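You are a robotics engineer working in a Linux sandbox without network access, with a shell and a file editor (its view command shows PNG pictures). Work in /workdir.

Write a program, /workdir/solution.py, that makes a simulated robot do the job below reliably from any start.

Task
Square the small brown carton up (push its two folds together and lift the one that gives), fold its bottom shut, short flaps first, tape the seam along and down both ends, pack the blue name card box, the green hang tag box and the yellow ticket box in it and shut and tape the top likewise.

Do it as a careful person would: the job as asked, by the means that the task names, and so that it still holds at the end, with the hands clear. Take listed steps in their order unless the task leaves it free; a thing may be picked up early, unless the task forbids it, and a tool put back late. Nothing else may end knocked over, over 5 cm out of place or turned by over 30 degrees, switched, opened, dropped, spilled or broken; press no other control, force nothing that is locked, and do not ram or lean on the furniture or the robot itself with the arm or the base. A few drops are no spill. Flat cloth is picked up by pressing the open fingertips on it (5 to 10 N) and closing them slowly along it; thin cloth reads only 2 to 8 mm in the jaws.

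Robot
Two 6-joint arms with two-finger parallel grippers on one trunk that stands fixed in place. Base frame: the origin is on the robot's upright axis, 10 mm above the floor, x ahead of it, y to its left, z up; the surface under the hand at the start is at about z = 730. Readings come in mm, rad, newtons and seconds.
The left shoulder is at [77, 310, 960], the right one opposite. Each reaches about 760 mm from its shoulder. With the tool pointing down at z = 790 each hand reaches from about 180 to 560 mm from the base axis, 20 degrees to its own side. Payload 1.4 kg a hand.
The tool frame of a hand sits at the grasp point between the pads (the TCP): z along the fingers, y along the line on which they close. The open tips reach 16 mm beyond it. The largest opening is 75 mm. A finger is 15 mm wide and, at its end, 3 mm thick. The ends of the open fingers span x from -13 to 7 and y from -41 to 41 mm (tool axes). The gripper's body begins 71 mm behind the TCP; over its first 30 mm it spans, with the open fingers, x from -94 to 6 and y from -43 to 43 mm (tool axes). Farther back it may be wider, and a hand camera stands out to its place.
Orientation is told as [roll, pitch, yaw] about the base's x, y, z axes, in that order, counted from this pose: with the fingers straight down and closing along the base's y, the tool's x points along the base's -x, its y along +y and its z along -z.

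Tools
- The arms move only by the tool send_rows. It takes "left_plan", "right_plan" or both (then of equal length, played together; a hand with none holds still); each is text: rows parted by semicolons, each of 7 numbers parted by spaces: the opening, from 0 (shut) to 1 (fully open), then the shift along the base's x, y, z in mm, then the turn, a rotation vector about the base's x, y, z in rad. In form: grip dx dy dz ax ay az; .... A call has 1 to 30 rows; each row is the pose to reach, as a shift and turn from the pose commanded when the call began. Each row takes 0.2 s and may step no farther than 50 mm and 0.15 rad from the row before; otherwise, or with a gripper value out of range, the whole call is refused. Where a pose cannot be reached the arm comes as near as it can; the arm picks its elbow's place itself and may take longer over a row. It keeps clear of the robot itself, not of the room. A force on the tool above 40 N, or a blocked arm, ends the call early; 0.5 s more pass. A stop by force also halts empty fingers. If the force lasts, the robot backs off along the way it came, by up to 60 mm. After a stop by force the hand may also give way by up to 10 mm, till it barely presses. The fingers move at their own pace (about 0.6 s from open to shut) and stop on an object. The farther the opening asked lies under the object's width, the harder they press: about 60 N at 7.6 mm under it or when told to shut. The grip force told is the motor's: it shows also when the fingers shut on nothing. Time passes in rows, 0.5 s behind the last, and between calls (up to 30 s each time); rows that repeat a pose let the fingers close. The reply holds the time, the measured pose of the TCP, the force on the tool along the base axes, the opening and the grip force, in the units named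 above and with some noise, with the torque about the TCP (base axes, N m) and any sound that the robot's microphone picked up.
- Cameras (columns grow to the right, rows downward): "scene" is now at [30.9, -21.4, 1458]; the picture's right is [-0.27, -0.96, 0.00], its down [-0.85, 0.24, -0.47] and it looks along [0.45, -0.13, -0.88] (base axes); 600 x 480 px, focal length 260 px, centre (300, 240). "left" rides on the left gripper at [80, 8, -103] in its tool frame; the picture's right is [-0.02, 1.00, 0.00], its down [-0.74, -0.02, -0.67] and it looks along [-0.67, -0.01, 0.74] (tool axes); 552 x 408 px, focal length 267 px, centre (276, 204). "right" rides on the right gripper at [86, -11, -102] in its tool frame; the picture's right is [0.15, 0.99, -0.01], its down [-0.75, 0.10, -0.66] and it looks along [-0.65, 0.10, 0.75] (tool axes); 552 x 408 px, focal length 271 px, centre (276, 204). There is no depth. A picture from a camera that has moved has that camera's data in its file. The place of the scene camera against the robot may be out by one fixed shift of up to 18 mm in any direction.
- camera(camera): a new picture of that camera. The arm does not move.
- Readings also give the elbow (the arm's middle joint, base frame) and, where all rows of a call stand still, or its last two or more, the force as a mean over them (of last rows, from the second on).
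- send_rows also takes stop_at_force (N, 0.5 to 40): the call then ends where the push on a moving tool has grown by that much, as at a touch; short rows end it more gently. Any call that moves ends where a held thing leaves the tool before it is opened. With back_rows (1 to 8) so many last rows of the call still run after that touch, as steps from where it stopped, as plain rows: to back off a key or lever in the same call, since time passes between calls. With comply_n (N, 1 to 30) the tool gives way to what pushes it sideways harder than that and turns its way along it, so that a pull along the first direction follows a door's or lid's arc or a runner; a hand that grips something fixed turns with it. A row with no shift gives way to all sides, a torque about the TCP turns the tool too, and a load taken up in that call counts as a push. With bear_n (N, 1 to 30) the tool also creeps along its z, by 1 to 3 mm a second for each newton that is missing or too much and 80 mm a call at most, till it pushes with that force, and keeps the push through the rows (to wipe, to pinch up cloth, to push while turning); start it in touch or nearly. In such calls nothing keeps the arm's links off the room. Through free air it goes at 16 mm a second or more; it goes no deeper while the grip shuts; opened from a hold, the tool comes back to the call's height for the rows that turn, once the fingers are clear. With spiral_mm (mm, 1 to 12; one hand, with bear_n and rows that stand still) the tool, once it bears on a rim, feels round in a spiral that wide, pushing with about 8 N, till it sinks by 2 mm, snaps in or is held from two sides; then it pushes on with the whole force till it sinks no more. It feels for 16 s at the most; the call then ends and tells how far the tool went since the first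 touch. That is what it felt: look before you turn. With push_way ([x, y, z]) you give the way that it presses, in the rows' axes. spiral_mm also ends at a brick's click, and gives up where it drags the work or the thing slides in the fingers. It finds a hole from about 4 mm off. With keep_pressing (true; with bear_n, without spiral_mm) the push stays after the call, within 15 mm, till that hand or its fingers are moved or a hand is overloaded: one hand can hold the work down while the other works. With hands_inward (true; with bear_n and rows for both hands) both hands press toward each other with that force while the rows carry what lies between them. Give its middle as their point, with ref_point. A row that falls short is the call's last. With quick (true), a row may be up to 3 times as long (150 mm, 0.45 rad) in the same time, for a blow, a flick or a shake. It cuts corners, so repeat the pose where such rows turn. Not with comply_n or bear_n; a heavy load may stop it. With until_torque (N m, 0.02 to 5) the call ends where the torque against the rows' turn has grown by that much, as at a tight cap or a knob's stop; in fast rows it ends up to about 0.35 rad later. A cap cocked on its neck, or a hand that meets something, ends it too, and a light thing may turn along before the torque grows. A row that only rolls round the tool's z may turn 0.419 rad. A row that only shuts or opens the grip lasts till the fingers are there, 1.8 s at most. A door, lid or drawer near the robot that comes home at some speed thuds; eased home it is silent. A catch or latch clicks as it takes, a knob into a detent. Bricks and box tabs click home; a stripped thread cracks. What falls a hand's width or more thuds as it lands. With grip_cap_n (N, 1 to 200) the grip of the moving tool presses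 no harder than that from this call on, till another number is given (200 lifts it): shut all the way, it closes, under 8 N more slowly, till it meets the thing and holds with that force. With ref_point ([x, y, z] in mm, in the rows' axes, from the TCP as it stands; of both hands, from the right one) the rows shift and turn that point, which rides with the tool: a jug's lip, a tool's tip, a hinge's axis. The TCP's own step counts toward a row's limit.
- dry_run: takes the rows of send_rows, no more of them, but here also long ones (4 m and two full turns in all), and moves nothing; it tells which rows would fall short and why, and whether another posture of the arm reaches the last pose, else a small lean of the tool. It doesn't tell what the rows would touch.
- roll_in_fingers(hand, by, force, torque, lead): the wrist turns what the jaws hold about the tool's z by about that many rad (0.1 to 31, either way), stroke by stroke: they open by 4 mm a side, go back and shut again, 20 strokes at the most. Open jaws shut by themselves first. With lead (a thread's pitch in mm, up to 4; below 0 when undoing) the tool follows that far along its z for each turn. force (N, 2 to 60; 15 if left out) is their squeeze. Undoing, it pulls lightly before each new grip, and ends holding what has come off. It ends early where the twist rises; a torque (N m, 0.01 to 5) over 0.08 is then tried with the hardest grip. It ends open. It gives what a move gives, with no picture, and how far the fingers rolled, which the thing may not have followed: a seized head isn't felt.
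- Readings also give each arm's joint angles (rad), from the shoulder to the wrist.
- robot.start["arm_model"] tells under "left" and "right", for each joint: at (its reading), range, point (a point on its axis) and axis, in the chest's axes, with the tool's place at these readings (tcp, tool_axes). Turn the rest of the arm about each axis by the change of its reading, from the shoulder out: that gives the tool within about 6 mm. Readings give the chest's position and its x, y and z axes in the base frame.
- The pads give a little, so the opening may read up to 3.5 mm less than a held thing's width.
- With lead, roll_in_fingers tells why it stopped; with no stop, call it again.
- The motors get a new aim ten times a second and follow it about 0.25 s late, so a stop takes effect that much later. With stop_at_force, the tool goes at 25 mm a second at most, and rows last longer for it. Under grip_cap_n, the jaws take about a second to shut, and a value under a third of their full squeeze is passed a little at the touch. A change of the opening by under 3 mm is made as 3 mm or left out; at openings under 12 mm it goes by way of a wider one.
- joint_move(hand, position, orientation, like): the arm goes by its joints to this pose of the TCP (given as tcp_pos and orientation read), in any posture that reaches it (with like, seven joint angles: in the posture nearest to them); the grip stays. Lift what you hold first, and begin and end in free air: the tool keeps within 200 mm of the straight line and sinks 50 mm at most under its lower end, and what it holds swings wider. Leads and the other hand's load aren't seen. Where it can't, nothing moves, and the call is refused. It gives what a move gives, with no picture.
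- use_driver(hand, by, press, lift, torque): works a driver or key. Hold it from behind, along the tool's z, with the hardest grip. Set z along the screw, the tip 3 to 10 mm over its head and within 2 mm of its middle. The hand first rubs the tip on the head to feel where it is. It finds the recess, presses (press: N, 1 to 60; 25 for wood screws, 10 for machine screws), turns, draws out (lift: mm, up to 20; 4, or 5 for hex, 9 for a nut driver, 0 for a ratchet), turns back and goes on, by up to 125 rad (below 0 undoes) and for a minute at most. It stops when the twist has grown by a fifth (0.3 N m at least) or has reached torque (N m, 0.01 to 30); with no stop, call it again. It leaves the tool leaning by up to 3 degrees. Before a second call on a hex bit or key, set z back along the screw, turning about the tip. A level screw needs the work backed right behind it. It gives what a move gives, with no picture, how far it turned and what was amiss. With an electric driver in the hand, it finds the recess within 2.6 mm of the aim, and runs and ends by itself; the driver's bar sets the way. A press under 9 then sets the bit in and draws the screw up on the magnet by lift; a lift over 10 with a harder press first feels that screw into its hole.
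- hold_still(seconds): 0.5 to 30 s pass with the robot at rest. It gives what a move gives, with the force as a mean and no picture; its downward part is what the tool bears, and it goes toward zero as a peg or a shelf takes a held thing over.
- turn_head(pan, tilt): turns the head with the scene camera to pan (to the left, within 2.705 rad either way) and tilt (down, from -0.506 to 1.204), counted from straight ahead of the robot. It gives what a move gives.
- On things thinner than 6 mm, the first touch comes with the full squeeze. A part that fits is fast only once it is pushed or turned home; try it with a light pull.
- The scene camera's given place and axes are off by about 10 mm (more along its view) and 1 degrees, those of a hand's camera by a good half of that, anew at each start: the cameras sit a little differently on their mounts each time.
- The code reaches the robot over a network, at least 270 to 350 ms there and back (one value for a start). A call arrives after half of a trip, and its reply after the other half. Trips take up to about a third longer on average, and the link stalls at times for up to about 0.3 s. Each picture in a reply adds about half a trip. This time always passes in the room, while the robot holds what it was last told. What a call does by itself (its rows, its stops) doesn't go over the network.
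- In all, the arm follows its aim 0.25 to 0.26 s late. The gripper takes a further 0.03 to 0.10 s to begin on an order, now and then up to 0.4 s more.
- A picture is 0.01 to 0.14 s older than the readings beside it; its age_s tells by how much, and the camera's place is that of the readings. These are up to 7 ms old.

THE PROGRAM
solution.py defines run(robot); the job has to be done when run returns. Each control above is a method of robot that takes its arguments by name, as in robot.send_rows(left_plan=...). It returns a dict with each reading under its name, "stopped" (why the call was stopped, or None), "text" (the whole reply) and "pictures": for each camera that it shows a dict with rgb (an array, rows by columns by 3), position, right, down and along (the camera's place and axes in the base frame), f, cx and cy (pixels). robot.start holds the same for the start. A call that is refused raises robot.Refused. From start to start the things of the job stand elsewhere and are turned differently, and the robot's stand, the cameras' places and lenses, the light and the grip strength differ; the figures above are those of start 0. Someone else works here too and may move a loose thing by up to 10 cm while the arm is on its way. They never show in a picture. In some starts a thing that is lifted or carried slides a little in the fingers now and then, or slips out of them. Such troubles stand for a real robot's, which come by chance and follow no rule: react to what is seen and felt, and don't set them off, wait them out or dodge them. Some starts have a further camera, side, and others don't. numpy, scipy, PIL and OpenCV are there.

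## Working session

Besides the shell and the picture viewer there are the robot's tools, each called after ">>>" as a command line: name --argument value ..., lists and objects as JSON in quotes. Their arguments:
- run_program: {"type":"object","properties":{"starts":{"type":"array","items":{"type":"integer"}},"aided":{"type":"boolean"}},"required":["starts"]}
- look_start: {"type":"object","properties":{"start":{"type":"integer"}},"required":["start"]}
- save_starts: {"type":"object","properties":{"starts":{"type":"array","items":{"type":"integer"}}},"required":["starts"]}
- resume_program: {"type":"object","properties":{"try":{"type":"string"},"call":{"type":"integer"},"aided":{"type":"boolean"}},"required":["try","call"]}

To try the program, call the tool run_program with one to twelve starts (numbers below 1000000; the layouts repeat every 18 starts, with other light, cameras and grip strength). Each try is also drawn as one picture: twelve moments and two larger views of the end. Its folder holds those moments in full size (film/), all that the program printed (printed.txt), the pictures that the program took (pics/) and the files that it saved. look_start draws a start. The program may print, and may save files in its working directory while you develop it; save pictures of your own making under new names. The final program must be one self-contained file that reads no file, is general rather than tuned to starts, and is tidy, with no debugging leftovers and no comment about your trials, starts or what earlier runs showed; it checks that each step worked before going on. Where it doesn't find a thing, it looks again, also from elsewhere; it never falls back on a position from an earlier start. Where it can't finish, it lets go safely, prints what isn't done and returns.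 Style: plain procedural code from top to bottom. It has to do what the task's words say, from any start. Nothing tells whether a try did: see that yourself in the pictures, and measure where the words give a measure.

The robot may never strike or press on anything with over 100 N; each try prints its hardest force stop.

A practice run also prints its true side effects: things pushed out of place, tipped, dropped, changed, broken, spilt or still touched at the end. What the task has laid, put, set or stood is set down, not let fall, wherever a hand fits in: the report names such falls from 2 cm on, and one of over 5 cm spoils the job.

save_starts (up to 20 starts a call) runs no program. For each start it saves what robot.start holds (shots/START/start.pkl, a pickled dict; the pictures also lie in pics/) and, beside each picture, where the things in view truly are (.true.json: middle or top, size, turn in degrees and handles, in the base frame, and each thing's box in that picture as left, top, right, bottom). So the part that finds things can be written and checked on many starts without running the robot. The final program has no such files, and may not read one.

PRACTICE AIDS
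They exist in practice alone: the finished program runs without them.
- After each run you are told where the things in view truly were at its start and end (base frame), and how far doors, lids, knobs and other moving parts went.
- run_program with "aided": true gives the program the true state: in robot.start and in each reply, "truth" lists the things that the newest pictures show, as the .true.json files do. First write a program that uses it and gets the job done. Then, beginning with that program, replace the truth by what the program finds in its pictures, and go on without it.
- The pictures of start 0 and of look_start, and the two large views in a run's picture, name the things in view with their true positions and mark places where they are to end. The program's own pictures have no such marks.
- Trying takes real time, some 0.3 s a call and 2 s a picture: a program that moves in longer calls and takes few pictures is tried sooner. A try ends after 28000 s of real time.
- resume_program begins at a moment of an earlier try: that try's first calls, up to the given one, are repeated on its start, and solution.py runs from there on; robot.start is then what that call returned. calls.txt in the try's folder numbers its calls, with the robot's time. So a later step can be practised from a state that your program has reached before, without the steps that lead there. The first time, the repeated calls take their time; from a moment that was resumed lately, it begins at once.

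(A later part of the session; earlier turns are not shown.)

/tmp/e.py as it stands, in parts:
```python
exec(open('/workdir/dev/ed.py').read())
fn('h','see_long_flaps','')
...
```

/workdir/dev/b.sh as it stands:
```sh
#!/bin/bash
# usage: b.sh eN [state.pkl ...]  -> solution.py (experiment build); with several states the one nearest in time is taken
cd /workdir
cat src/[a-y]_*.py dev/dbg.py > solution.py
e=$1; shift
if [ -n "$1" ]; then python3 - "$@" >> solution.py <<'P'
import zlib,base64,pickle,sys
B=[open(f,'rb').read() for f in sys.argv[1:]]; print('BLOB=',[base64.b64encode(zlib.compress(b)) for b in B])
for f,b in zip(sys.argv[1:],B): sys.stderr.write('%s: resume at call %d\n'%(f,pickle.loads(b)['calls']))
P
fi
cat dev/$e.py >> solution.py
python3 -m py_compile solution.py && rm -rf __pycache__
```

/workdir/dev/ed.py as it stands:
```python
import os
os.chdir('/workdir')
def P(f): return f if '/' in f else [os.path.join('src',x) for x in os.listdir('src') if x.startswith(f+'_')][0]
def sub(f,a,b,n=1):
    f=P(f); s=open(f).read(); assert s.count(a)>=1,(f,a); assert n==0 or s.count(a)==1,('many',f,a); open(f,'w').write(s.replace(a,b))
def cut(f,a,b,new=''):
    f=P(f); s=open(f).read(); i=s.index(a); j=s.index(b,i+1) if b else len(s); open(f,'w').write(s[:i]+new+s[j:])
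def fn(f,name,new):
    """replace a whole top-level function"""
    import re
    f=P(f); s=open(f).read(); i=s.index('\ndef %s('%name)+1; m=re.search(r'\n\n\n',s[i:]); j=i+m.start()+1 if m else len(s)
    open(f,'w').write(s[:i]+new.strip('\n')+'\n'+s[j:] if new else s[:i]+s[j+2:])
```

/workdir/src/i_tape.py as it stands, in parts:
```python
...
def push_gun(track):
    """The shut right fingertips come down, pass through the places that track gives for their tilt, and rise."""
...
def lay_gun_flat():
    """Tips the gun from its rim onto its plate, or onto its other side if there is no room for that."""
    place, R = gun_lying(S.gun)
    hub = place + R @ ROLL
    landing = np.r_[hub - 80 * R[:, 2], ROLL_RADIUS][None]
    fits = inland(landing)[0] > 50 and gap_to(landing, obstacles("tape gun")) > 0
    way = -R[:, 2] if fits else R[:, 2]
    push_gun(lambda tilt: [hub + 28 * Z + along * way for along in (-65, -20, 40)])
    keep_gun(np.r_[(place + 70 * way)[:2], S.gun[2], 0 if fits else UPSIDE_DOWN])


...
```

```bash
cd /workdir && cat dev/dbg.py; grep -n "gun" src/c_sight.py | head -60; ls runs/102_start121 runs/102_start121/film
```

```text
# ---- debug layer (development only)
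import builtins, pickle, copy, sys, time as _time
np.set_printoptions(precision=2,suppress=True,linewidth=200)
_f=open('out.txt','w'); VERB=[0]; CALLS=[0]
import traceback
def print(*a):
    if a and str(a[0]).startswith('Trouble'):
        e=sys.exc_info()[1]; a=('TROUBLE',CALLS[0],repr(e),'<'.join('%s:%d'%(x.name,x.lineno) for x in traceback.extract_tb(e.__traceback__)[::-1] if x.name!='g'),' '.join(LINE)); LINE.clear(); save('trouble%d'%CALLS[0]); pic('scene')
    builtins.print(*a,file=_f,flush=True)
def I(v): return '['+' '.join('%.0f'%x for x in np.ravel(v))+']'
class Spy:
    def __init__(s,r): s.r=r; s.start=r.start; s.Refused=r.Refused; s.truth=r.start.get('truth')
    def __getattr__(s,n):
        def f(**k):
            try: o=getattr(s.r,n)(**k)
            except s.Refused as e: print('REFUSED',n,e); raise
            finally: CALLS[0]+=1
            s.truth=o.get('truth',s.truth)
            if n=='joint_move': print('RELAX',CALLS[0],k['hand'],caller())
            return o
        return f
def caller():
    f=sys._getframe(2); o=[]
    while f and len(o)<2:
        if f.f_code.co_name not in('move','play','<module>','g','<genexpr>','relax','go'): o.append(f.f_code.co_name)
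        f=f.f_back
    return '<'.join(o)
def things():
    T=S.robot.truth; return (T['things'] if isinstance(T,dict) else T) or []
def truth(name):
    for t in things():
        if t['name']==name: return t
def pic(c): return S.robot.camera(camera=c)['pictures'][c]
def state():
    o=[]
    for t in things():
        n=t['name']
        if 'now' in t and 'carton' in n:
            if abs(t['now'])>1.5 and n[-4:]=='flap' and not (abs(t['now']-90)<1.5 and 'bottom' in n and S.carton.taped): o.append(''.join(w[0] for w in n.split()[3:5])+'=%.0f'%t['now'])
            elif n.endswith('back wall'): o.append('sh=%.0f'%(180-t['now']))
            elif n.endswith('left wall'): o.append('sh=%.0f'%t['now'])
        elif n=='small brown carton': o.append('C%s y%.0f t%.0f'%(I(t['centre']),t['yaw'],t['tilt']))
    return ' '.join(sorted(set(o)))
def angles(tag='',*cams):
    for c in cams if S.robot.truth else (): pic(c)
    print('##',CALLS[0],tag,state())
def hook(name,after=None,before=None):
    f=globals()[name]
    def g(*a,**k):
        if before: before(*a,**k)
        r=f(*a,**k)
        if after: after(r,*a,**k)
        return r
    globals()[name]=g
def _(ok,paths,**o):
    ex=[l for l in S.last_text.split('\n') if not l.startswith(('left_','right_','time_s','chest','head','left joints','right joints')) and 'stops so far' not in l and l.strip('heard: ip,')]
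    if not ok or ex: print('NOTE',CALLS[0],caller(),[x.replace('approached as far as the arm can','').replace('the commanded pose is now the measured one','').replace('(the readings are from after the stop)','') for x in ex],*[I(joints_for(h,*S.arm[h].command)/DEG) for h in paths if not ok])
    for h,p in paths.items():
        g=p[-1]; m=[np.minimum(q-LOW,HIGH-q) for q in (posture(h,x)-S.arm[h].offset for x in p)]; m=np.min(m,0)
        if m.min()<0.01: print('LIMIT',CALLS[0],caller(),h,I(m/DEG))
        if VERB[0]: print('  ',CALLS[0],h[0],I(g.place),'err',(where(h,g.point)-g.place).round(1),'F',I(felt(h)))
hook('play',_)
def save(tag):
    pickle.dump({k:v for k,v in vars(S).items() if k not in('robot',)}|{'calls':CALLS[0]},open('state_%s.pkl'%tag,'wb'))
def restore(robot,blob):
    import base64,zlib
    D=[pickle.loads(zlib.decompress(base64.b64decode(b))) for b in blob]; t=robot.hold_still(seconds=0.5)['time_s'] if len(D)>1 else 0
    d=min(D,key=lambda d: abs(t-2-d['now']['time_s'])); CALLS[0]+=d.pop('calls'); vars(S).update(d); S.robot=robot; S.heard=""
    [vars(c).setdefault('cast',1) for c in S.camera.values()]; vars(S).setdefault('lifted',{'tape gun'} if getattr(S,'gun_moved',0) else set()); vars(S).setdefault('maybe_table',(S.inland>0)|(S.inland>-60)&(MAP[...,0]<225)); vars(S).setdefault('gun_yaw',getattr(S,'gun_home',S.gun)[2]); [vars(a).setdefault('unsure',False) for a in S.arm.values()]
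    [setattr(S,k,np.r_[d[k],0][:4]) for k in ('gun','gun_home') if k in d]
    if isinstance(getattr(S,'taping',0),Record): S.taping.swivel=0; S.taping=[S.taping,choose_taping_place(98)]
def steps(first=None,last=99):
    for i,(n,f) in list(enumerate(STEPS))[getattr(S,'step',0) if first is None else first:last+1]:
        S.step=i; save('%02d'%i); print('STEP',i,n,'call',CALLS[0],'t',S.now['time_s'],'cpu %.0f'%_time.process_time())
        if not carry_out(n,f): raise Failed(n)
    S.step=i+1; save('%02d'%S.step); print('DONE','call',CALLS[0],'t',S.now['time_s'])
def run(robot):
    import traceback
    robot=Spy(robot); _s=robot.send_rows
    def send_rows(**k): o=_s(**k); S.last_text=o['text']; return o
    robot.send_rows=send_rows
    try:
        if 'BLOB' in globals(): restore(robot,BLOB)
        else: wake(robot); learn_cameras(); expect_room()
        main(robot)
    except Exception as e:
        print('FAILED',CALLS[0],repr(e),'<'.join('%s:%d'%(x.name,x.lineno) for x in traceback.extract_tb(e.__traceback__)[::-1] if x.name!='g')); save('crash')
        for c in ('scene','left','right'): pic(c)
        angles('crash '+' '.join(LINE))
_easiest=easiest
def easiest(hand,plans,*t):
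    plans=list(plans); p=_easiest(hand,plans,*t); e=ease(hand,p,obstacles(*t))
    if e<8: print('   easiest',caller(),hand,'%.0f'%e)
    return p
def snap(tag,v,c):
    im=cv2.resize(v.rgb.astype(np.uint8),None,fx=2,fy=2,interpolation=cv2.INTER_CUBIC)
    for s in panels(c):
        for p in project(v,corners(s)): cv2.circle(im,tuple(np.round(p*2+.5).astype(int)),1,(255,0,0),-1)
    x,y=(2*project(v,c.place+(S.table+100)*Z)).astype(int)
    cv2.imwrite('see_%03d_%s.png'%(CALLS[0],tag),im[max(0,y-170):y+170,max(0,x-220):x+220,::-1])
SEEN={}
hook('look',lambda v,n: SEEN.__setitem__(n,v))
def stance_name(c): return [n for n in ('LYING','BOTTOM_UP','ON_END','TOP_UP') if np.allclose(globals()[n],c.stance)]
def _(c,*a,**k):
    print('SEE',CALLS[0],*stance_name(c),I(c.place[:2]),'yaw %.0f sh %.0f'%(c.yaw/DEG,c.shear/DEG),'%.2f'%refit_carton([SEEN['scene']],c,radii=(2,))[1],I(c.flaps[upper_end()]/DEG) if 'flaps' in k else '','|',state()); snap('c',SEEN['scene'],c)
hook('locate_carton',_)
hook('inspect_carton',lambda v,h: print('INSPECT',I(S.carton.place[:2]),I(carton_values(S.carton)[2:]/DEG),'|',state(),inside()))
def inside():
    c=truth('small brown carton inside')
    if not c: return ''
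    a=heading(wrap(c['yaw']*DEG+np.pi/2,np.pi)); A=np.c_[a,cross(Z,a),Z]; o=np.array(c.get('centre',c.get('top')))
    return ' '.join('%s%s y%.0f t%.0f'%(n[0],I((t['centre']-o)@A),wrap(t['yaw']-c['yaw'],180),t['tilt']) for n in BOX_COLOURS for t in [truth(n)] if t and n not in S.things)
SHARE=[0]
hook('fit',lambda r,*a,**k: SHARE.__setitem__(0,r[1]))
def _(ok,v,n,rough):
    t=truth(n); k=S.things.get(n); p,y=(S.gun[:2],S.gun[2]) if ok and n=='tape gun' else (k[0].middle[:2],bearing(k[0].R[:,0])) if ok else (rough[:2],rough[2]) if rough is not None else (np.zeros(2),0)
    t=t or truth('red '+n)
    if v.name!='scene' or not ok: print('  meas',CALLS[0],v.name[0],n.split()[0],'ok' if ok else 'NO','%.2f'%SHARE[0],I(p),'%.0f'%(y/DEG),*(['off',I(p-t['centre'][:2]),'%.0f'%wrap(y/DEG-t['yaw'],180),'t%.0f'%t['tilt']] if t else []))
hook('measure',_)
hook('calibrate',lambda r,*a: print('CAL %.2f'%r,'table %.1f'%S.table,*[I(S.arm[h].offset/DEG*10)+I(S.arm[h].shift) for h in HANDS]))
hook('choose_taping_place',lambda s,h: print('T',I(s.place[:2]),I([s.yaw/DEG,s.swivel/DEG])))
hook('drag_box',before=lambda n,s: print('DRAG',CALLS[0],n,I(S.things[n][0].middle[:2]),I(s.middle[:2])))
hook('take_box',lambda r,n,g: print('TAKE',CALLS[0],n.split()[0],r,S.now['left_width']))
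hook('pick_gun',lambda r,g: (print('GUN',CALLS[0],g,S.now['right_width']),save('gun%d'%S.step)))
hook('seen_inside',lambda r,v,n: print('INSIDE',n,r))
for _n in ('search','sweep_box','swing_gun','haul_gun','lay_gun_flat','spread_long_flaps','tip_on_end','raise_fold','carry_carton','bend_long_flap'): hook(_n,before=lambda *a,n=_n: print(n.upper(),CALLS[0]))
def _(r,paths,**k): angles('pushed %s %s'%(r,' '.join(I(where(h,S.arm[h].goal.point)-S.arm[h].goal.place)+I(felt(h)) for h in paths)),'scene')
hook('push_through',_)
hook('hold_long_flaps',lambda r: save('held%d'%S.step))
def felt(hand):
    """force that the tip exerts, from joint deflection (friction not removed)"""
    q=read_joints(hand); L=chain(hand,q); tau=(joints_for(hand,*S.arm[hand].command)-q)*STIFFNESS; p=L[0]+L[1]@S.arm[hand].goal.point
    J=np.array([torques(L,e,p) for e in np.eye(3)]).T; w=1/((FRICTION+LOAD_FRICTION*np.abs(own_weight(L)))*STIFFNESS)
    return np.linalg.lstsq(J*w[:,None],tau*w,rcond=None)[0]
def gun_slip():
    t=truth('red tape gun'); p,R=true_pose('right')
    return I((t['centre']-(p+R@(S.held.roller-S.held.axes@ROLLER)))) if t else ''
LINE=[]
def rep(tag):
    A=np.column_stack([S.seam.way,cross(Z,S.seam.way),Z]); o=S.carton.place+(S.table+SEAM_HEIGHT[upper_end()])*Z
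    LINE.append(tag+','.join('%.0f'%x for x in ((where('right',S.held.roller)-o)@A)[::2])+S.heard.replace('heard: ','').replace(', ','').replace('rip','R').replace('snap','S'))
def flush(tag): print('  '+tag,CALLS[0],' '.join(LINE),'|',state(),gun_slip()); LINE.clear()
hook('roll',lambda r,*t,**k: k.get('force',6)>0 and rep('f' if k.get('force',6)<3 else ''))
hook('cut_tape',lambda r,t: flush('cut'))
hook('land',lambda r,*a: flush('land %s'%r)); hook('tape_top',lambda r,*a: flush('top'))
hook('shut_and_tape',lambda r: S.robot.truth and ends()); STEPS=[(n,globals().get(getattr(f,'__name__',''),f)) for n,f in STEPS]
def ends():
    c=S.carton; u=heading(wrap(c.yaw,np.pi)); h=165 if upper_end()==BOTTOM else 98; ims=[]
    for sgn in (1,-1):
        t=c.place+sgn*113*u+(S.table+h-20)*Z; solids=obstacles(); oa=laden_at('right')
        def goal(v): 
            R=chain('left',[-0.5,0,np.pi/2,*v[:3]])[1]; d=unit(R@S.camera['left'].axes@[v[3],v[4],1]); return aim(t-v[5]*d,R,OPEN,point=S.camera['left'].place),d
        def score(v):
            g,d=goal(v); q=posture('left',g); return min(0,joint_margin(q)-0.1)*10+min(0,clearance('left',q,OPEN,solids,oa)-25)/10-sgn*d@u+min(0,-d[2]-0.5)*2
        v=best_by_trial(score,[0,-1.4,-2,-.8,-.6,130],[2.6,1.4,2,.8,-.1,260]); g,d=goal(v); print(d,score(v))
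        travel(left=goal_at('left',posture('left',g),OPEN)); w=look('left'); side=cross(Z,u)
        for o,a,n in ((t+20*Z-sgn*125*u,sgn*u,125),(t+20*Z,-Z,100)):
            A,B=np.meshgrid(np.arange(0,n,.4),np.arange(-60,60,.4)); im=sample(w.rgb,project(w,o+A[...,None]*a+B[...,None]*side)); ims.append(im*170/np.percentile(im,95))
    cv2.imwrite('ends_%d.png'%CALLS[0],np.clip(np.hstack([ims[1][:,::-1],ims[0][:,::-1],ims[2],ims[3]]),0,255).astype(np.uint8)[...,::-1]); park('left')
def _(r,c,hinge,a):
    v=SEEN['scene']; u=heading(c.yaw); o=carton_with(c,shear=a,place=hinge-(LENGTH-WIDTH*np.cos(a))/2*u); t=carton_with(o,shear=FLAT,stance=turn(-a*WIDTH/(LENGTH+WIDTH)*Y)@LYING)
    print('GIVES',CALLS[0],r,'%.2f %.2f'%(refit_carton([v],o,leeway(0.03))[1],refit_carton([v],t)[1]),'span %.1f'%np.linalg.norm(where('left')-where('right',TIP+[0,-12,0])),'z',I([where('left')[2]-S.table,where('right',TIP+[0,-12,0])[2]-hinge[2]]),state())
hook('fold_gives',_)
hook('check_carton',lambda r: SHARE[0]<0.3 and print('  check',CALLS[0],caller().split('<')[-1],'%.2f'%SHARE[0]))
hook('taped_share',lambda r: print('TAPED %.2f'%r))
468:# ---------------------------------------------------------------- the tape gun
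486:def gun_parts(place, R):
493:def gun_lying(values):
498:def spot_gun(view):
499:    """Roughly the values with which the view has the gun on the table. Upside down, its plate hides half of the roll."""
513:        place, R = gun_lying([0, 0, 0, over])
528:            found.append((score + refit_gun([view], values, search_radii(view))[1], values))
532:def refit_gun(views, values, radii):
533:    return fit(views, lambda v: gun_parts(*gun_lying(v)), values, [15, 15, 0.15, 0], radii, redness)
runs/102_start121:
calls.txt
film
film.png
out.txt
pics
printed.txt
see_623_c.png
see_696_c.png
see_749_c.png
see_832_c.png
solution.py
state_15.pkl
state_crash.pkl
state_gun15.pkl
state_trouble690.pkl
state_trouble743.pkl
state_trouble826.pkl
state_trouble885.pkl

runs/102_start121/film:
00_0s.png
01_90s.png
02_281s.png
03_564s.png
04_975s.png
05_1337s.png
06_1928s.png
07_2293s.png
08_2425s.png
09_2703s.png
10_2912s.png
11_3016s.png
```

```bash
cd /workdir && sed -n 466,537p src/c_sight.py; cat src/d_survey.py; cat runs/102_start121/out.txt | cut -c1-200 | head -70
```

```text
# ---------------------------------------------------------------- the tape gun
# Gun axes: x from the handle to the roller, z along the roller. It lies on its side plate, z up.
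# Its values are x, y, turn, and how far it has rolled over in a fall.

GUN_HEIGHT = 29.0
ON_RIM, UPSIDE_DOWN = (np.pi / 2, -np.pi / 2), np.pi
HANDLE = block([-89.5, -17, 0], np.eye(3), [124, 22, 28])
ROLL, ROLL_RADIUS, TAPE_WIDTH = np.array([38.0, 9, 0]), 53.0, 48.0
ROLLER, ROLLER_RADIUS = np.array([141.5, -50.5, 0]), 12.0


def redness(view):
    if not hasattr(view, "redness"):
        rgb = cv2.GaussianBlur(view.rgb, (0, 0), 0.7) / S.grey + 4
        view.redness = np.clip(np.log(rgb[..., 0] / rgb[..., 1]), -0.1, 0.5)
    return view.redness


def gun_parts(place, R):
    """The handle, and the roll as a polygon."""
    across = 2 * ROLL_RADIUS * np.array([np.cos(np.pi / 16), np.sin(np.pi / 16)]) * 1.01
    roll = [block(place + R @ ROLL, R @ turn(k * np.pi / 8 * Z), [*across, TAPE_WIDTH]) for k in range(8)]
    return [block(place + R @ HANDLE.middle, R @ HANDLE.R, 2 * HANDLE.half), *roll]


def gun_lying(values):
    raised, pitch = {ON_RIM[0]: (17, 7), ON_RIM[1]: (18, 21)}.get(values[3], (0, 0))
    return np.r_[values[:2], S.table + GUN_HEIGHT + raised], turn(values[2] * Z) @ turn(-pitch * DEG * Y) @ turn(values[3] * X)


def spot_gun(view):
    """Roughly the values with which the view has the gun on the table. Upside down, its plate hides half of the roll."""
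    def masks(height):
        top = top_view(view, height)
        return (top.seen & (top.red > 0.58), top.seen & (np.abs(top.red - 0.39) < 0.19) & (top.blue < -0.4),
                top.seen & (np.abs(top.red) < 0.08) & (np.abs(top.blue) < 0.14))

    def ring(inner, outer):
        return lambda x, y: np.abs(2 * np.hypot(x - ROLL[0], y - ROLL[1]) - inner - outer) <= outer - inner

    def mirrored_half(pattern, side):
        return lambda x, y: pattern(x, -y) & (side * (y + ROLL[1]) > 0)

    def upright(over):
        """The tops of the red handle's end, the orange roll and the roller."""
        place, R = gun_lying([0, 0, 0, over])
        parts = ((0, HANDLE.middle - 30 * X, 11, 30, 13), (1, ROLL, 42, 32, 22), (1, ROLLER - 10 * X, 12, 16, 22))
        return [(masks(z + up)[colour], patch(x - long, x + long, -wide, wide))
                for colour, part, up, long, wide in parts for x, _, z in [place + R @ part]]

    red, orange, grey = masks(S.table + 42)
    looks = [(0, 0.5, [(red, patch(-150, -30, -27, -7)), (red, ring(0, 33)), (orange, ring(40, 53))]),
             (UPSIDE_DOWN, 0.7, [(red, patch(-150, -30, 7, 27)), (red, mirrored_half(ring(0, 33), -1)),
                                 (orange, mirrored_half(ring(40, 53), -1)), (grey, mirrored_half(ring(0, 40), 1))]),
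             *((over, 0.8, upright(over)) for over in ON_RIM)]
    found, on_table = [], ndimage.binary_dilation(S.inland > 0, iterations=30)
    for over, least, layers in looks:
        score, middle, yaw = best_place([(*layer, 160) for layer in layers], np.arange(-180, 180, 4) * DEG, on_table)
        if score > least:
            values = np.r_[middle[:2], yaw, over]
            found.append((score + refit_gun([view], values, search_radii(view))[1], values))
    return max(found, key=lambda pair: pair[0], default=(0, None))[1]


def refit_gun(views, values, radii):
    return fit(views, lambda v: gun_parts(*gun_lying(v)), values, [15, 15, 0.15, 0], radii, redness)


def search_radii(view):
    return (14, 8, 5, 3, 2) if view.name in HANDS else (5, 4, 3, 2)

# ---------------------------------------------------------------- looking round

def expect_room():
    """Till they are seen, the arms keep clear of where the table and its leaflet may be."""
    S.table, S.lifted = 740.0, set()
    S.things = {"leaflet": [block([720, -200, 870], np.eye(3), [200, 900, 270])]}


def turn_head(pan=-0.15):
    S.now = S.robot.turn_head(pan=pan, tilt=1.05)


def look_aside(pan):
    turn_head(pan)
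    view = look("scene")
    turn_head()
    return view


def survey():
    """Finds the table and the flat carton, and calibrates arms and cameras on the carton."""
    park(*HANDS)
    turn_head()
    views = [look("scene")]
    find_table(views[0])
    carton = find_flat_carton(views[0]) or find_flat_carton(look_aside(0.3)) or find_flat_carton(look_aside(-0.6))
    if not carton:
        raise Failed("the flat carton is not found")
    carton = right_way_round(views, refit_carton(views, carton, radii=(8, 5, 3, 2))[0])
    keep_carton(carton)
    for hand in HANDS:
        for goal in viewpoints(hand, carton.place + S.table * Z, 7):
            travel(**{hand: goal})
            views.append(look(hand))
        park(hand)
    check_carton()
    if calibrate(views, carton) < 0.25:
        raise Failed("the cameras do not agree")
    match_colours(views)
    for hand in HANDS:
        S.arm[hand].goal = aim(where(hand), true_pose(hand)[1], OPEN)
    find_table(look("scene"))
    look_round("tape gun", *BOX_COLOURS)
    look_over("tape gun")
    S.gun_yaw = S.gun[2]
    park("right")


def keep_gun(values):
    S.gun = values
    place, R = gun_lying(values)
    S.things["tape gun"] = [gun_parts(place, R)[0], block(place + R @ [25, 9, 0], R, [130, 106, 58]),
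                            block(place + R @ [115, -32, 0], R, [80, 64, 58])]


def measure(view, name, rough):
    """Fits a box or the gun to the view, notes where it is, and tells whether it is there."""
    near, is_box = view.name in HANDS, name in BOX_COLOURS
    values, share, least = None, -1, 0.3
    if is_box and (near or name in S.lifted):
        least = 0.5 * near  # from afar, a box that may have fallen askew is known by its colour alone
    if rough is not None:
        values, share = (refit_box if is_box else refit_gun)([view], rough, search_radii(view))
    if share < least and near and is_box:
        values, share = fit_tumbled_box(view, name)
    if share < least or np.linalg.norm(values[:2] - S.carton.place[:2]) < 90:
        return False
    if not is_box:
        keep_gun(values)
    elif not near or in_sight(view, corners(box_at(values)), 0).mean() > 0.6:
        S.things[name] = [box_at(values)]
    else:
        return False
    return True


def find_roughly(view, name):
    return spot_box(view, name) if name in BOX_COLOURS else spot_gun(view)


def note(view, name):
    return measure(view, name, find_roughly(view, name))


def hand_for(name):
    return "left" if name in BOX_COLOURS else "right"


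def views_from_near(name, place, count):
    """Pictures of a place from a hand's camera: steep and close ones, if the arms get there."""
    first, target = hand_for(name), np.r_[place[:2], S.table + 20]
    close = (200, 260) if name in BOX_COLOURS else (250, 310)
    for (ranges, slope), hand in product(((close, 52), ((230, 290, 350), 35)), (first, other(first))):
        goals = viewpoints(hand, target, count, ranges, slope * DEG, obstacles(name, *BOX_COLOURS)[1:])
        for goal in goals[::-SIDE[hand]]:
            park(other(hand))
            travel(**{hand: goal})
            yield look(hand)
        if goals:
            return


def note_from_near(name, place):
    return place is not None and any(note(view, name) for view in views_from_near(name, place, 3))


def search(name):
    """Looks for a thing with the head turned to either side, then with a hand's camera."""
    if any(note(look_aside(pan), name) for pan in (0.4, -0.7)):
        return
    for x, y in ((240, 160), (330, 420), (560, 380), (580, 120), (560, -100), (330, -100)):
        for view in views_from_near(name, [x, y * SIDE[hand_for(name)]], 1):
            if note(view, name) or note_from_near(name, find_roughly(view, name)):
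                return
    raise Failed(f"the {name} is not found")


def look_round(*names):
    park(*HANDS)
    view = look("scene")
    for name in [name for name in names if not note(view, name)]:
        search(name)


def look_over(name):
    """Measures a box or the gun from nearby, with a hand's camera. Tells whether that worked."""
    if name in S.things and note_from_near(name, S.things[name][0].middle):
        return True
    look_round(name)
    return note_from_near(name, S.things[name][0].middle)


def still_there(name):
    """Measures a box or the gun once more from the hand over it, and tells whether it lies about as it did."""
    known = S.things[name][0]
    rough = np.r_[known.middle[:2], bearing(known.R[:, 0])] if name in BOX_COLOURS else S.gun
    if not measure(look(hand_for(name)), name, rough):
        return False
    now = S.things[name][0]
    return (np.linalg.norm(now.middle - known.middle) < 20 and abs(now.half[2] - known.half[2]) < 6
            and abs(now.R[:, 0] @ known.R[:, 1]) < 0.1)


def likeliest_carton(view, guesses, spread):
    """The best fit from these guesses, and the share of its outline that is seen. The first one's stance is expected."""
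    def merit(found):
        carton, share, covered = found
        expected = np.allclose(carton.stance, guesses[0].stance)
        return (2 + share + 2 * shading_fit(view, carton) + 0.15 * expected) * (covered - 2 * tape_mismatch(view, carton))

    rough = [drawn_to_card(view, carton, spread) for guess in guesses for carton in turned(guess, 0, -25, 25)]
    return max(((*refit_carton([view], carton, spread), covered) for carton, covered in rough), key=merit)[:2]


def turned(carton, *degrees):
    return [carton_with(carton, yaw=carton.yaw + change * DEG) for change in degrees]


def other_stances(carton):
    """How else the squared carton may stand. Till it is taped, its two ends look alike."""
    stances = (LYING, ON_END, BOTTOM_UP, TOP_UP)[:3 + bool(carton.taped)] if carton.shear > 0.5 else ()
    return [guess for stance in stances if not np.allclose(stance, carton.stance)
            for guess in turned(carton_with(carton, stance=stance), 0, 90, 180, 270)]


def locate_carton(guesses, **freedom):
    """With the arms out of the way, finds which of the guesses the carton is like, and where it is.

    If it is like none, the head turns and looks for it in any turn and on any face."""
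    park(*HANDS)
    carton, share = likeliest_carton(look("scene"), guesses, leeway(**freedom))
    for pan in (0.15, -0.45):
        if share < 0.35:
            anyhow = turned(guesses[0], 0, -60, 60) + other_stances(guesses[0])
            carton, share = max((carton, share), likeliest_carton(look_aside(pan), anyhow, leeway(**freedom)),
                                key=lambda found: found[1])
    if share < 0.3:
        raise Failed("the carton is not found")
    keep_carton(carton)
    return carton


def check_carton():
    """Before the hands come down on the carton, it has to be still in its place."""
    carton, share = refit_carton([look("scene")], S.carton, leeway(shear=0.05))
    if share < 0.12 or np.linalg.norm(carton.place - S.carton.place) > 15:
        raise Failed("the carton has been moved")


def inspect_carton(hand):
    """Measures the carton more closely, with a hand's camera."""
    views = []
    for goal in viewpoints(hand, S.carton.place + (S.table + 100) * Z, 3, (270, 320), 50 * DEG):
        travel(**{hand: goal})
        views.append(look(hand))
    keep_carton(refit_carton(views, S.carton, leeway(0.05, 0.03), (10, 6, 4, 3, 2))[0])
    return views
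SEE 623 TOP_UP [446 30] yaw 172 sh 91 0.67  | C[459 103 788] y-8 t90
  meas 624 s blue NO 0.43 [0 0] 0 off [-457 -68] 7 t0
  meas 624 s green NO 0.43 [0 0] 0 off [-444 2] 8 t0
  meas 624 s yellow NO 0.43 [0 0] 0 off [-448 -24] -82 t0
STEP 15 taping the top call 624 t 1636.2 cpu 11
  meas 626 r tape ok 0.44 [361 -353] 168 off [-4 4] 0 t90
LAY_GUN_FLAT 626
  meas 632 r tape NO 0.26 [353 -414] -172 off [-7 -1] 0 t90
  meas 634 r tape NO 0.01 [530 -453] -24 off [170 -40] -32 t90
  meas 636 r tape NO 0.07 [530 -450] -24 off [170 -37] -32 t90
  meas 640 r tape ok 0.32 [356 -408] -172 off [-4 5] -0 t90
LAY_GUN_FLAT 640
  meas 644 r tape NO 0.32 [0 0] 0 off [-378 473] -30 t90
  meas 646 r tape NO 0.17 [530 -468] -8 off [152 5] -38 t90
  meas 648 r tape ok 0.43 [374 -488] -146 off [-4 -15] 4 t90
  meas 651 r tape NO 0.20 [374 -488] -146 off [-4 -15] 4 t90
GUN 651 (-52, 12, 1) 60.0
  meas 653 r tape NO 0.20 [0 0] 0 off [-378 473] -30 t90
  meas 655 r tape NO 0.18 [530 -468] -12 off [152 5] -42 t90
  meas 657 r tape ok 0.63 [373 -470] -151 off [-5 3] -1 t90
LAY_GUN_FLAT 657
  meas 661 r tape NO 0.63 [0 0] 0 off [-419 527] -54 t90
  meas 663 r tape ok 0.31 [414 -522] -127 off [-5 5] -1 t90
LAY_GUN_FLAT 663
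  meas 668 r tape NO 0.29 [464 -552] -108 off [-7 2] -3 t90
  meas 670 r tape ok 0.59 [464 -555] -106 off [-7 -1] -1 t90
LAY_GUN_FLAT 670
  meas 674 r tape ok 0.32 [532 -555] -82 off [7 6] 4 t90
  meas 677 r tape NO 0.23 [532 -555] -82 off [7 6] 4 t90
GUN 677 (-72, 10, -1) 60.0
  meas 680 r tape NO 0.23 [0 0] 0 off [-525 561] 86 t90
  meas 682 r tape NO 0.16 [512 -564] -92 off [-13 -3] -6 t90
  meas 684 r tape NO 0.16 [0 0] 0 off [-525 561] 86 t90
  meas 688 r tape ok 0.59 [518 -555] -86 off [-7 6] 0 t90
LAY_GUN_FLAT 688
TROUBLE 690 Failed('the tape gun cannot be picked up') take_gun:2164<shut_and_tape:2409<carry_out:2559 
SEE 696 TOP_UP [447 30] yaw 172 sh 89 0.65  | C[459 103 788] y-8 t90
  meas 697 s blue NO 0.54 [0 0] 0 off [-457 -68] 7 t0
  meas 697 s green NO 0.54 [0 0] 0 off [-444 2] 8 t0
  meas 697 s yellow NO 0.54 [0 0] 0 off [-448 -24] -82 t0
  meas 699 r tape NO 0.54 [0 0] 0 off [-460 559] -71 t90
  meas 701 r tape ok 0.58 [453 -555] -110 off [-7 4] -1 t90
LAY_GUN_FLAT 701
  meas 706 r tape ok 0.50 [509 -564] -89 off [-7 7] -0 t90
LAY_GUN_FLAT 706
  meas 712 r tape NO 0.50 [0 0] 0 off [-450 566] -68 t90
  meas 714 r tape ok 0.41 [448 -562] -111 off [-2 4] 1 t90
LAY_GUN_FLAT 714
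  meas 720 r tape ok 0.36 [505 -576] -90 off [-6 4] -0 t90
LAY_GUN_FLAT 720
  meas 725 r tape NO 0.36 [0 0] 0 off [-447 572] -66 t90
  meas 727 r tape ok 0.60 [440 -567] -115 off [-7 5] -1 t90
LAY_GUN_FLAT 727
  meas 732 r tape ok 0.39 [496 -586] -93 off [-5 3] 1 t90
LAY_GUN_FLAT 732
  meas 737 r tape ok 0.36 [565 -586] -70 off [8 1] 4 t90
  meas 739 r tape NO 0.20 [565 -586] -70 off [8 1] 4 t90
GUN 739 (-72, 22, -1) 60.0
  meas 741 r tape ok 0.41 [565 -584] -69 off [8 3] 5 t90
  meas 743 r tape NO 0.18 [565 -584] -69 off [8 3] 5 t90
GUN 743 (-72, 22, -1) 60.0
TROUBLE 743 Failed('the tape gun cannot be picked up') take_gun:2164<shut_and_tape:2409<carry_out:2559 
SEE 749 TOP_UP [447 30] yaw 172 sh 89 0.68  | C[459 103 788] y-8 t90
  meas 750 s blue NO 0.57 [0 0] 0 off [-457 -68] 7 t0
  meas 750 s green NO 0.57 [0 0] 0 off [-444 2] 8 t0
  meas 750 s yellow NO 0.57 [0 0] 0 off [-448 -24] -82 t0
  meas 752 r tape ok 0.60 [548 -582] -74 off [-9 5] 0 t90
LAY_GUN_FLAT 752
  meas 761 r tape NO 0.60 [0 0] 0 off [-498 600] -85 t90
  meas 763 r tape NO 0.18 [485 -603] -100 off [-13 -3] -5 t90
```

View /workdir/runs/102_start121/film.png

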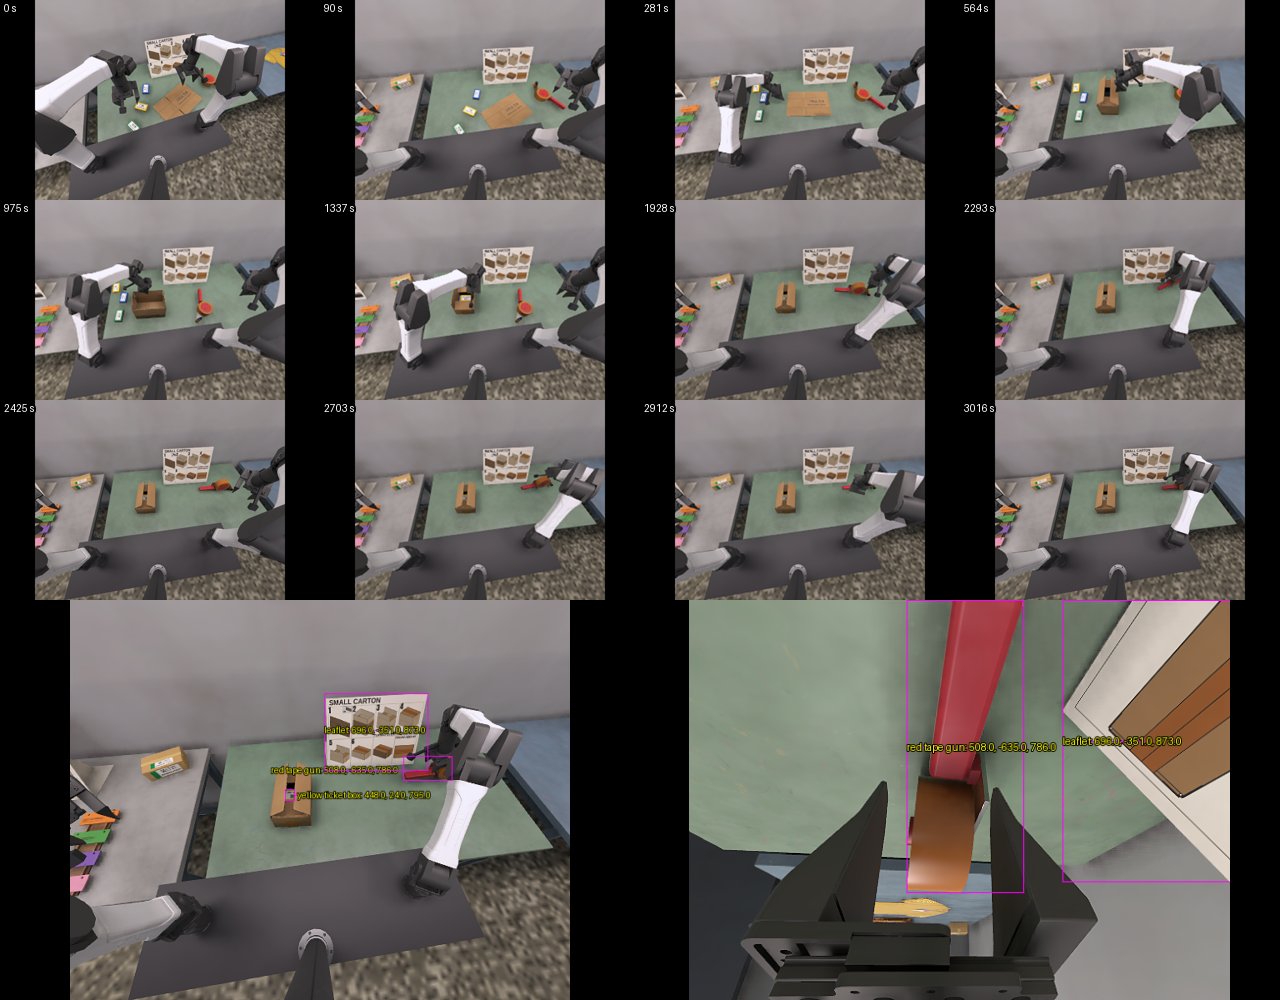

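```bash
cd /workdir && python3 - <<'P'
exec(open('/workdir/dev/ed.py').read())
sub('i','''    push_gun(lambda tilt: [hub + 28 * Z + along * way for along in (-65, -20, 40)])''','''    push_gun(lambda tilt: [hub + along * way + up * Z for along, up in ((-62, -8), (-5, 35), (20, 41), (55, 41))])''')
P
dev/b.sh e49 runs/101_start116/state_04.pkl runs/101_start109/state_09.pkl runs/101_start121/state_trouble617.pkl
```

```text
runs/101_start116/state_04.pkl: resume at call 108
runs/101_start109/state_09.pkl: resume at call 500
runs/101_start121/state_trouble617.pkl: resume at call 617
```

>>> resume_program --try "101_start121" --call 617 --aided true

```text
start 121: the program ran to its end; ended at 3060 s after 282 calls; force stops 0; side effects: none; picture: runs/103_start121/film.png
truly, at the start (base frame, mm): small brown carton middle [268.0, -211.0, 742.0], turned -65.0 degrees; blue name card box middle [500.0, -56.0, 756.0], turned -17.0 degrees; small brown carton inside top [232.0, -228.0, 814.0], turned -65.0 degrees; green hang tag box middle [214.0, 105.0, 756.0], turned -149.0 degrees; yellow ticket box middle [347.0, 18.0, 756.0], turned -123.0 degrees; small brown carton back wall middle [328.0, -338.0, 751.0], turned to 178.0 degrees (shut 90.0, open 0.0); small brown carton back top flap middle [401.0, -303.0, 751.0], turned to 0.0 degrees (shut 90.0, open 0.0); small brown carton back bottom flap middle [254.0, -372.0, 751.0], turned to 0.0 degrees (shut 90.0, open 0.0); small brown carton front top flap middle [342.0, -177.0, 742.0], turned to 0.0 degrees (shut 90.0, open 0.0); small brown carton front bottom flap middle [194.0, -246.0, 742.0], turned to 0.0 degrees (shut 90.0, open 0.0); small brown carton left wall middle [251.0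, -175.0, 749.0], turned to 2.0 degrees (shut 90.0, open 0.0); small brown carton left top flap middle [321.0, -142.0, 749.0], turned to 0.0 degrees (shut 90.0, open 0.0); small brown carton left bottom flap middle [181.0, -208.0, 749.0], turned to 0.0 degrees (shut 90.0, open 0.0); red tape gun middle [385.0, -640.0, 770.0], turned 32.0 degrees; leaflet middle [696.0, -351.0, 873.0], turned -93.0 degrees
truly, at the end (base frame, mm): yellow ticket box middle [448.0, 24.0, 795.0], turned 82.0 degrees; red tape gun middle [523.0, -619.0, 786.0], turned -77.0 degrees; leaflet middle [696.0, -351.0, 873.0], turned -93.0 degrees
truly, parts that move: small brown carton back wall turns from 90 (shut) to 0 (open) degrees: 178 at the start, 92.4 to 178 on the way, 92.4 at the end; small brown carton back top flap turns from 90 (shut) to 0 (open) degrees: 0 at the start, 0 to 52.2 on the way, 52.2 at the end; small brown carton back bottom flap turns from 90 (shut) to 0 (open) degrees: 0 at the start, 0 to 90 on the way, 90 at the end; small brown carton front top flap turns from 90 (shut) to 0 (open) degrees: 0 at the start, 0 to 52.5 on the way, 52.5 at the end; small brown carton front bottom flap turns from 90 (shut) to 0 (open) degrees: 0 at the start, 0 to 0 on the way, 0 at the end; small brown carton left wall turns from 90 (shut) to 0 (open) degrees: 2 at the start, 2 to 87.6 on the way, 87.6 at the end; small brown carton left top flap turns from 90 (shut) to 0 (open) degrees: 0 at the start, 0 to 88.6 on the way, 88.6 at the end; small brown carton left bottom flap turns from 90 (shut) to 0 (open) degrees: 0 at the start, 0 to 0 on the way, 0 at the end
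```

```bash
cd /workdir && sed -n 5,32p runs/103_start121/out.txt | cut -c1-200; ls runs/103_start121/pics | head -20
```

```text
STEP 15 taping the top call 624 t 1636.2 cpu 11
  meas 626 r tape ok 0.39 [362 -352] 168 off [-3 5] 0 t90
LAY_GUN_FLAT 626
  meas 633 r tape ok 0.30 [353 -415] -170 off [-6 5] -1 t90
LAY_GUN_FLAT 633
  meas 641 r tape NO 0.30 [0 0] 0 off [-377 486] -36 t90
  meas 643 r tape NO 0.13 [527 -474] -8 off [150 12] -44 t90
  meas 645 r tape ok 0.38 [373 -502] -140 off [-4 -16] 4 t90
  meas 648 r tape NO 0.20 [373 -502] -140 off [-4 -16] 4 t90
GUN 648 (-52, 12, 1) 60.0
  meas 650 r tape NO 0.20 [0 0] 0 off [-377 486] -36 t90
  meas 652 r tape NO 0.15 [527 -471] -8 off [150 15] -44 t90
  meas 654 r tape ok 0.66 [372 -483] -144 off [-5 3] 0 t90
LAY_GUN_FLAT 654
  meas 662 r tape NO 0.66 [0 0] 0 off [-422 534] -61 t90
  meas 664 r tape ok 0.32 [417 -529] -121 off [-5 5] -2 t90
LAY_GUN_FLAT 664
  meas 671 r tape ok 0.54 [477 -553] -96 off [-6 8] -1 t90
LAY_GUN_FLAT 671
  meas 677 r tape NO 0.54 [0 0] 0 off [-412 544] -58 t90
  meas 679 r tape NO 0.24 [395 -549] -128 off [-17 -5] -6 t90
  meas 681 r tape NO 0.18 [395 -540] -128 off [-17 4] -6 t90
  meas 685 r tape NO 0.17 [407 -531] -128 off [-5 13] -6 t90
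  meas 687 r tape ok 0.56 [407 -540] -122 off [-5 4] -0 t90
LAY_GUN_FLAT 687
  meas 693 r tape NO 0.16 [467 -573] -100 off [-4 0] -2 t90
  meas 696 r tape NO 0.15 [449 -576] -108 off [-22 -3] -10 t90
  meas 698 r tape NO 0.13 [461 -588] -104 off [-10 -15] -6 t90
678_right.json
678_right.png
684_scene.json
684_scene.png
685_scene.json
685_scene.png
687_right.json
687_right.png
694_right.json
694_right.png
702_right.json
702_right.png
705_right.json
705_right.png
707_right.json
707_right.png
710_right.json
710_right.png
712_right.json
712_right.png
```

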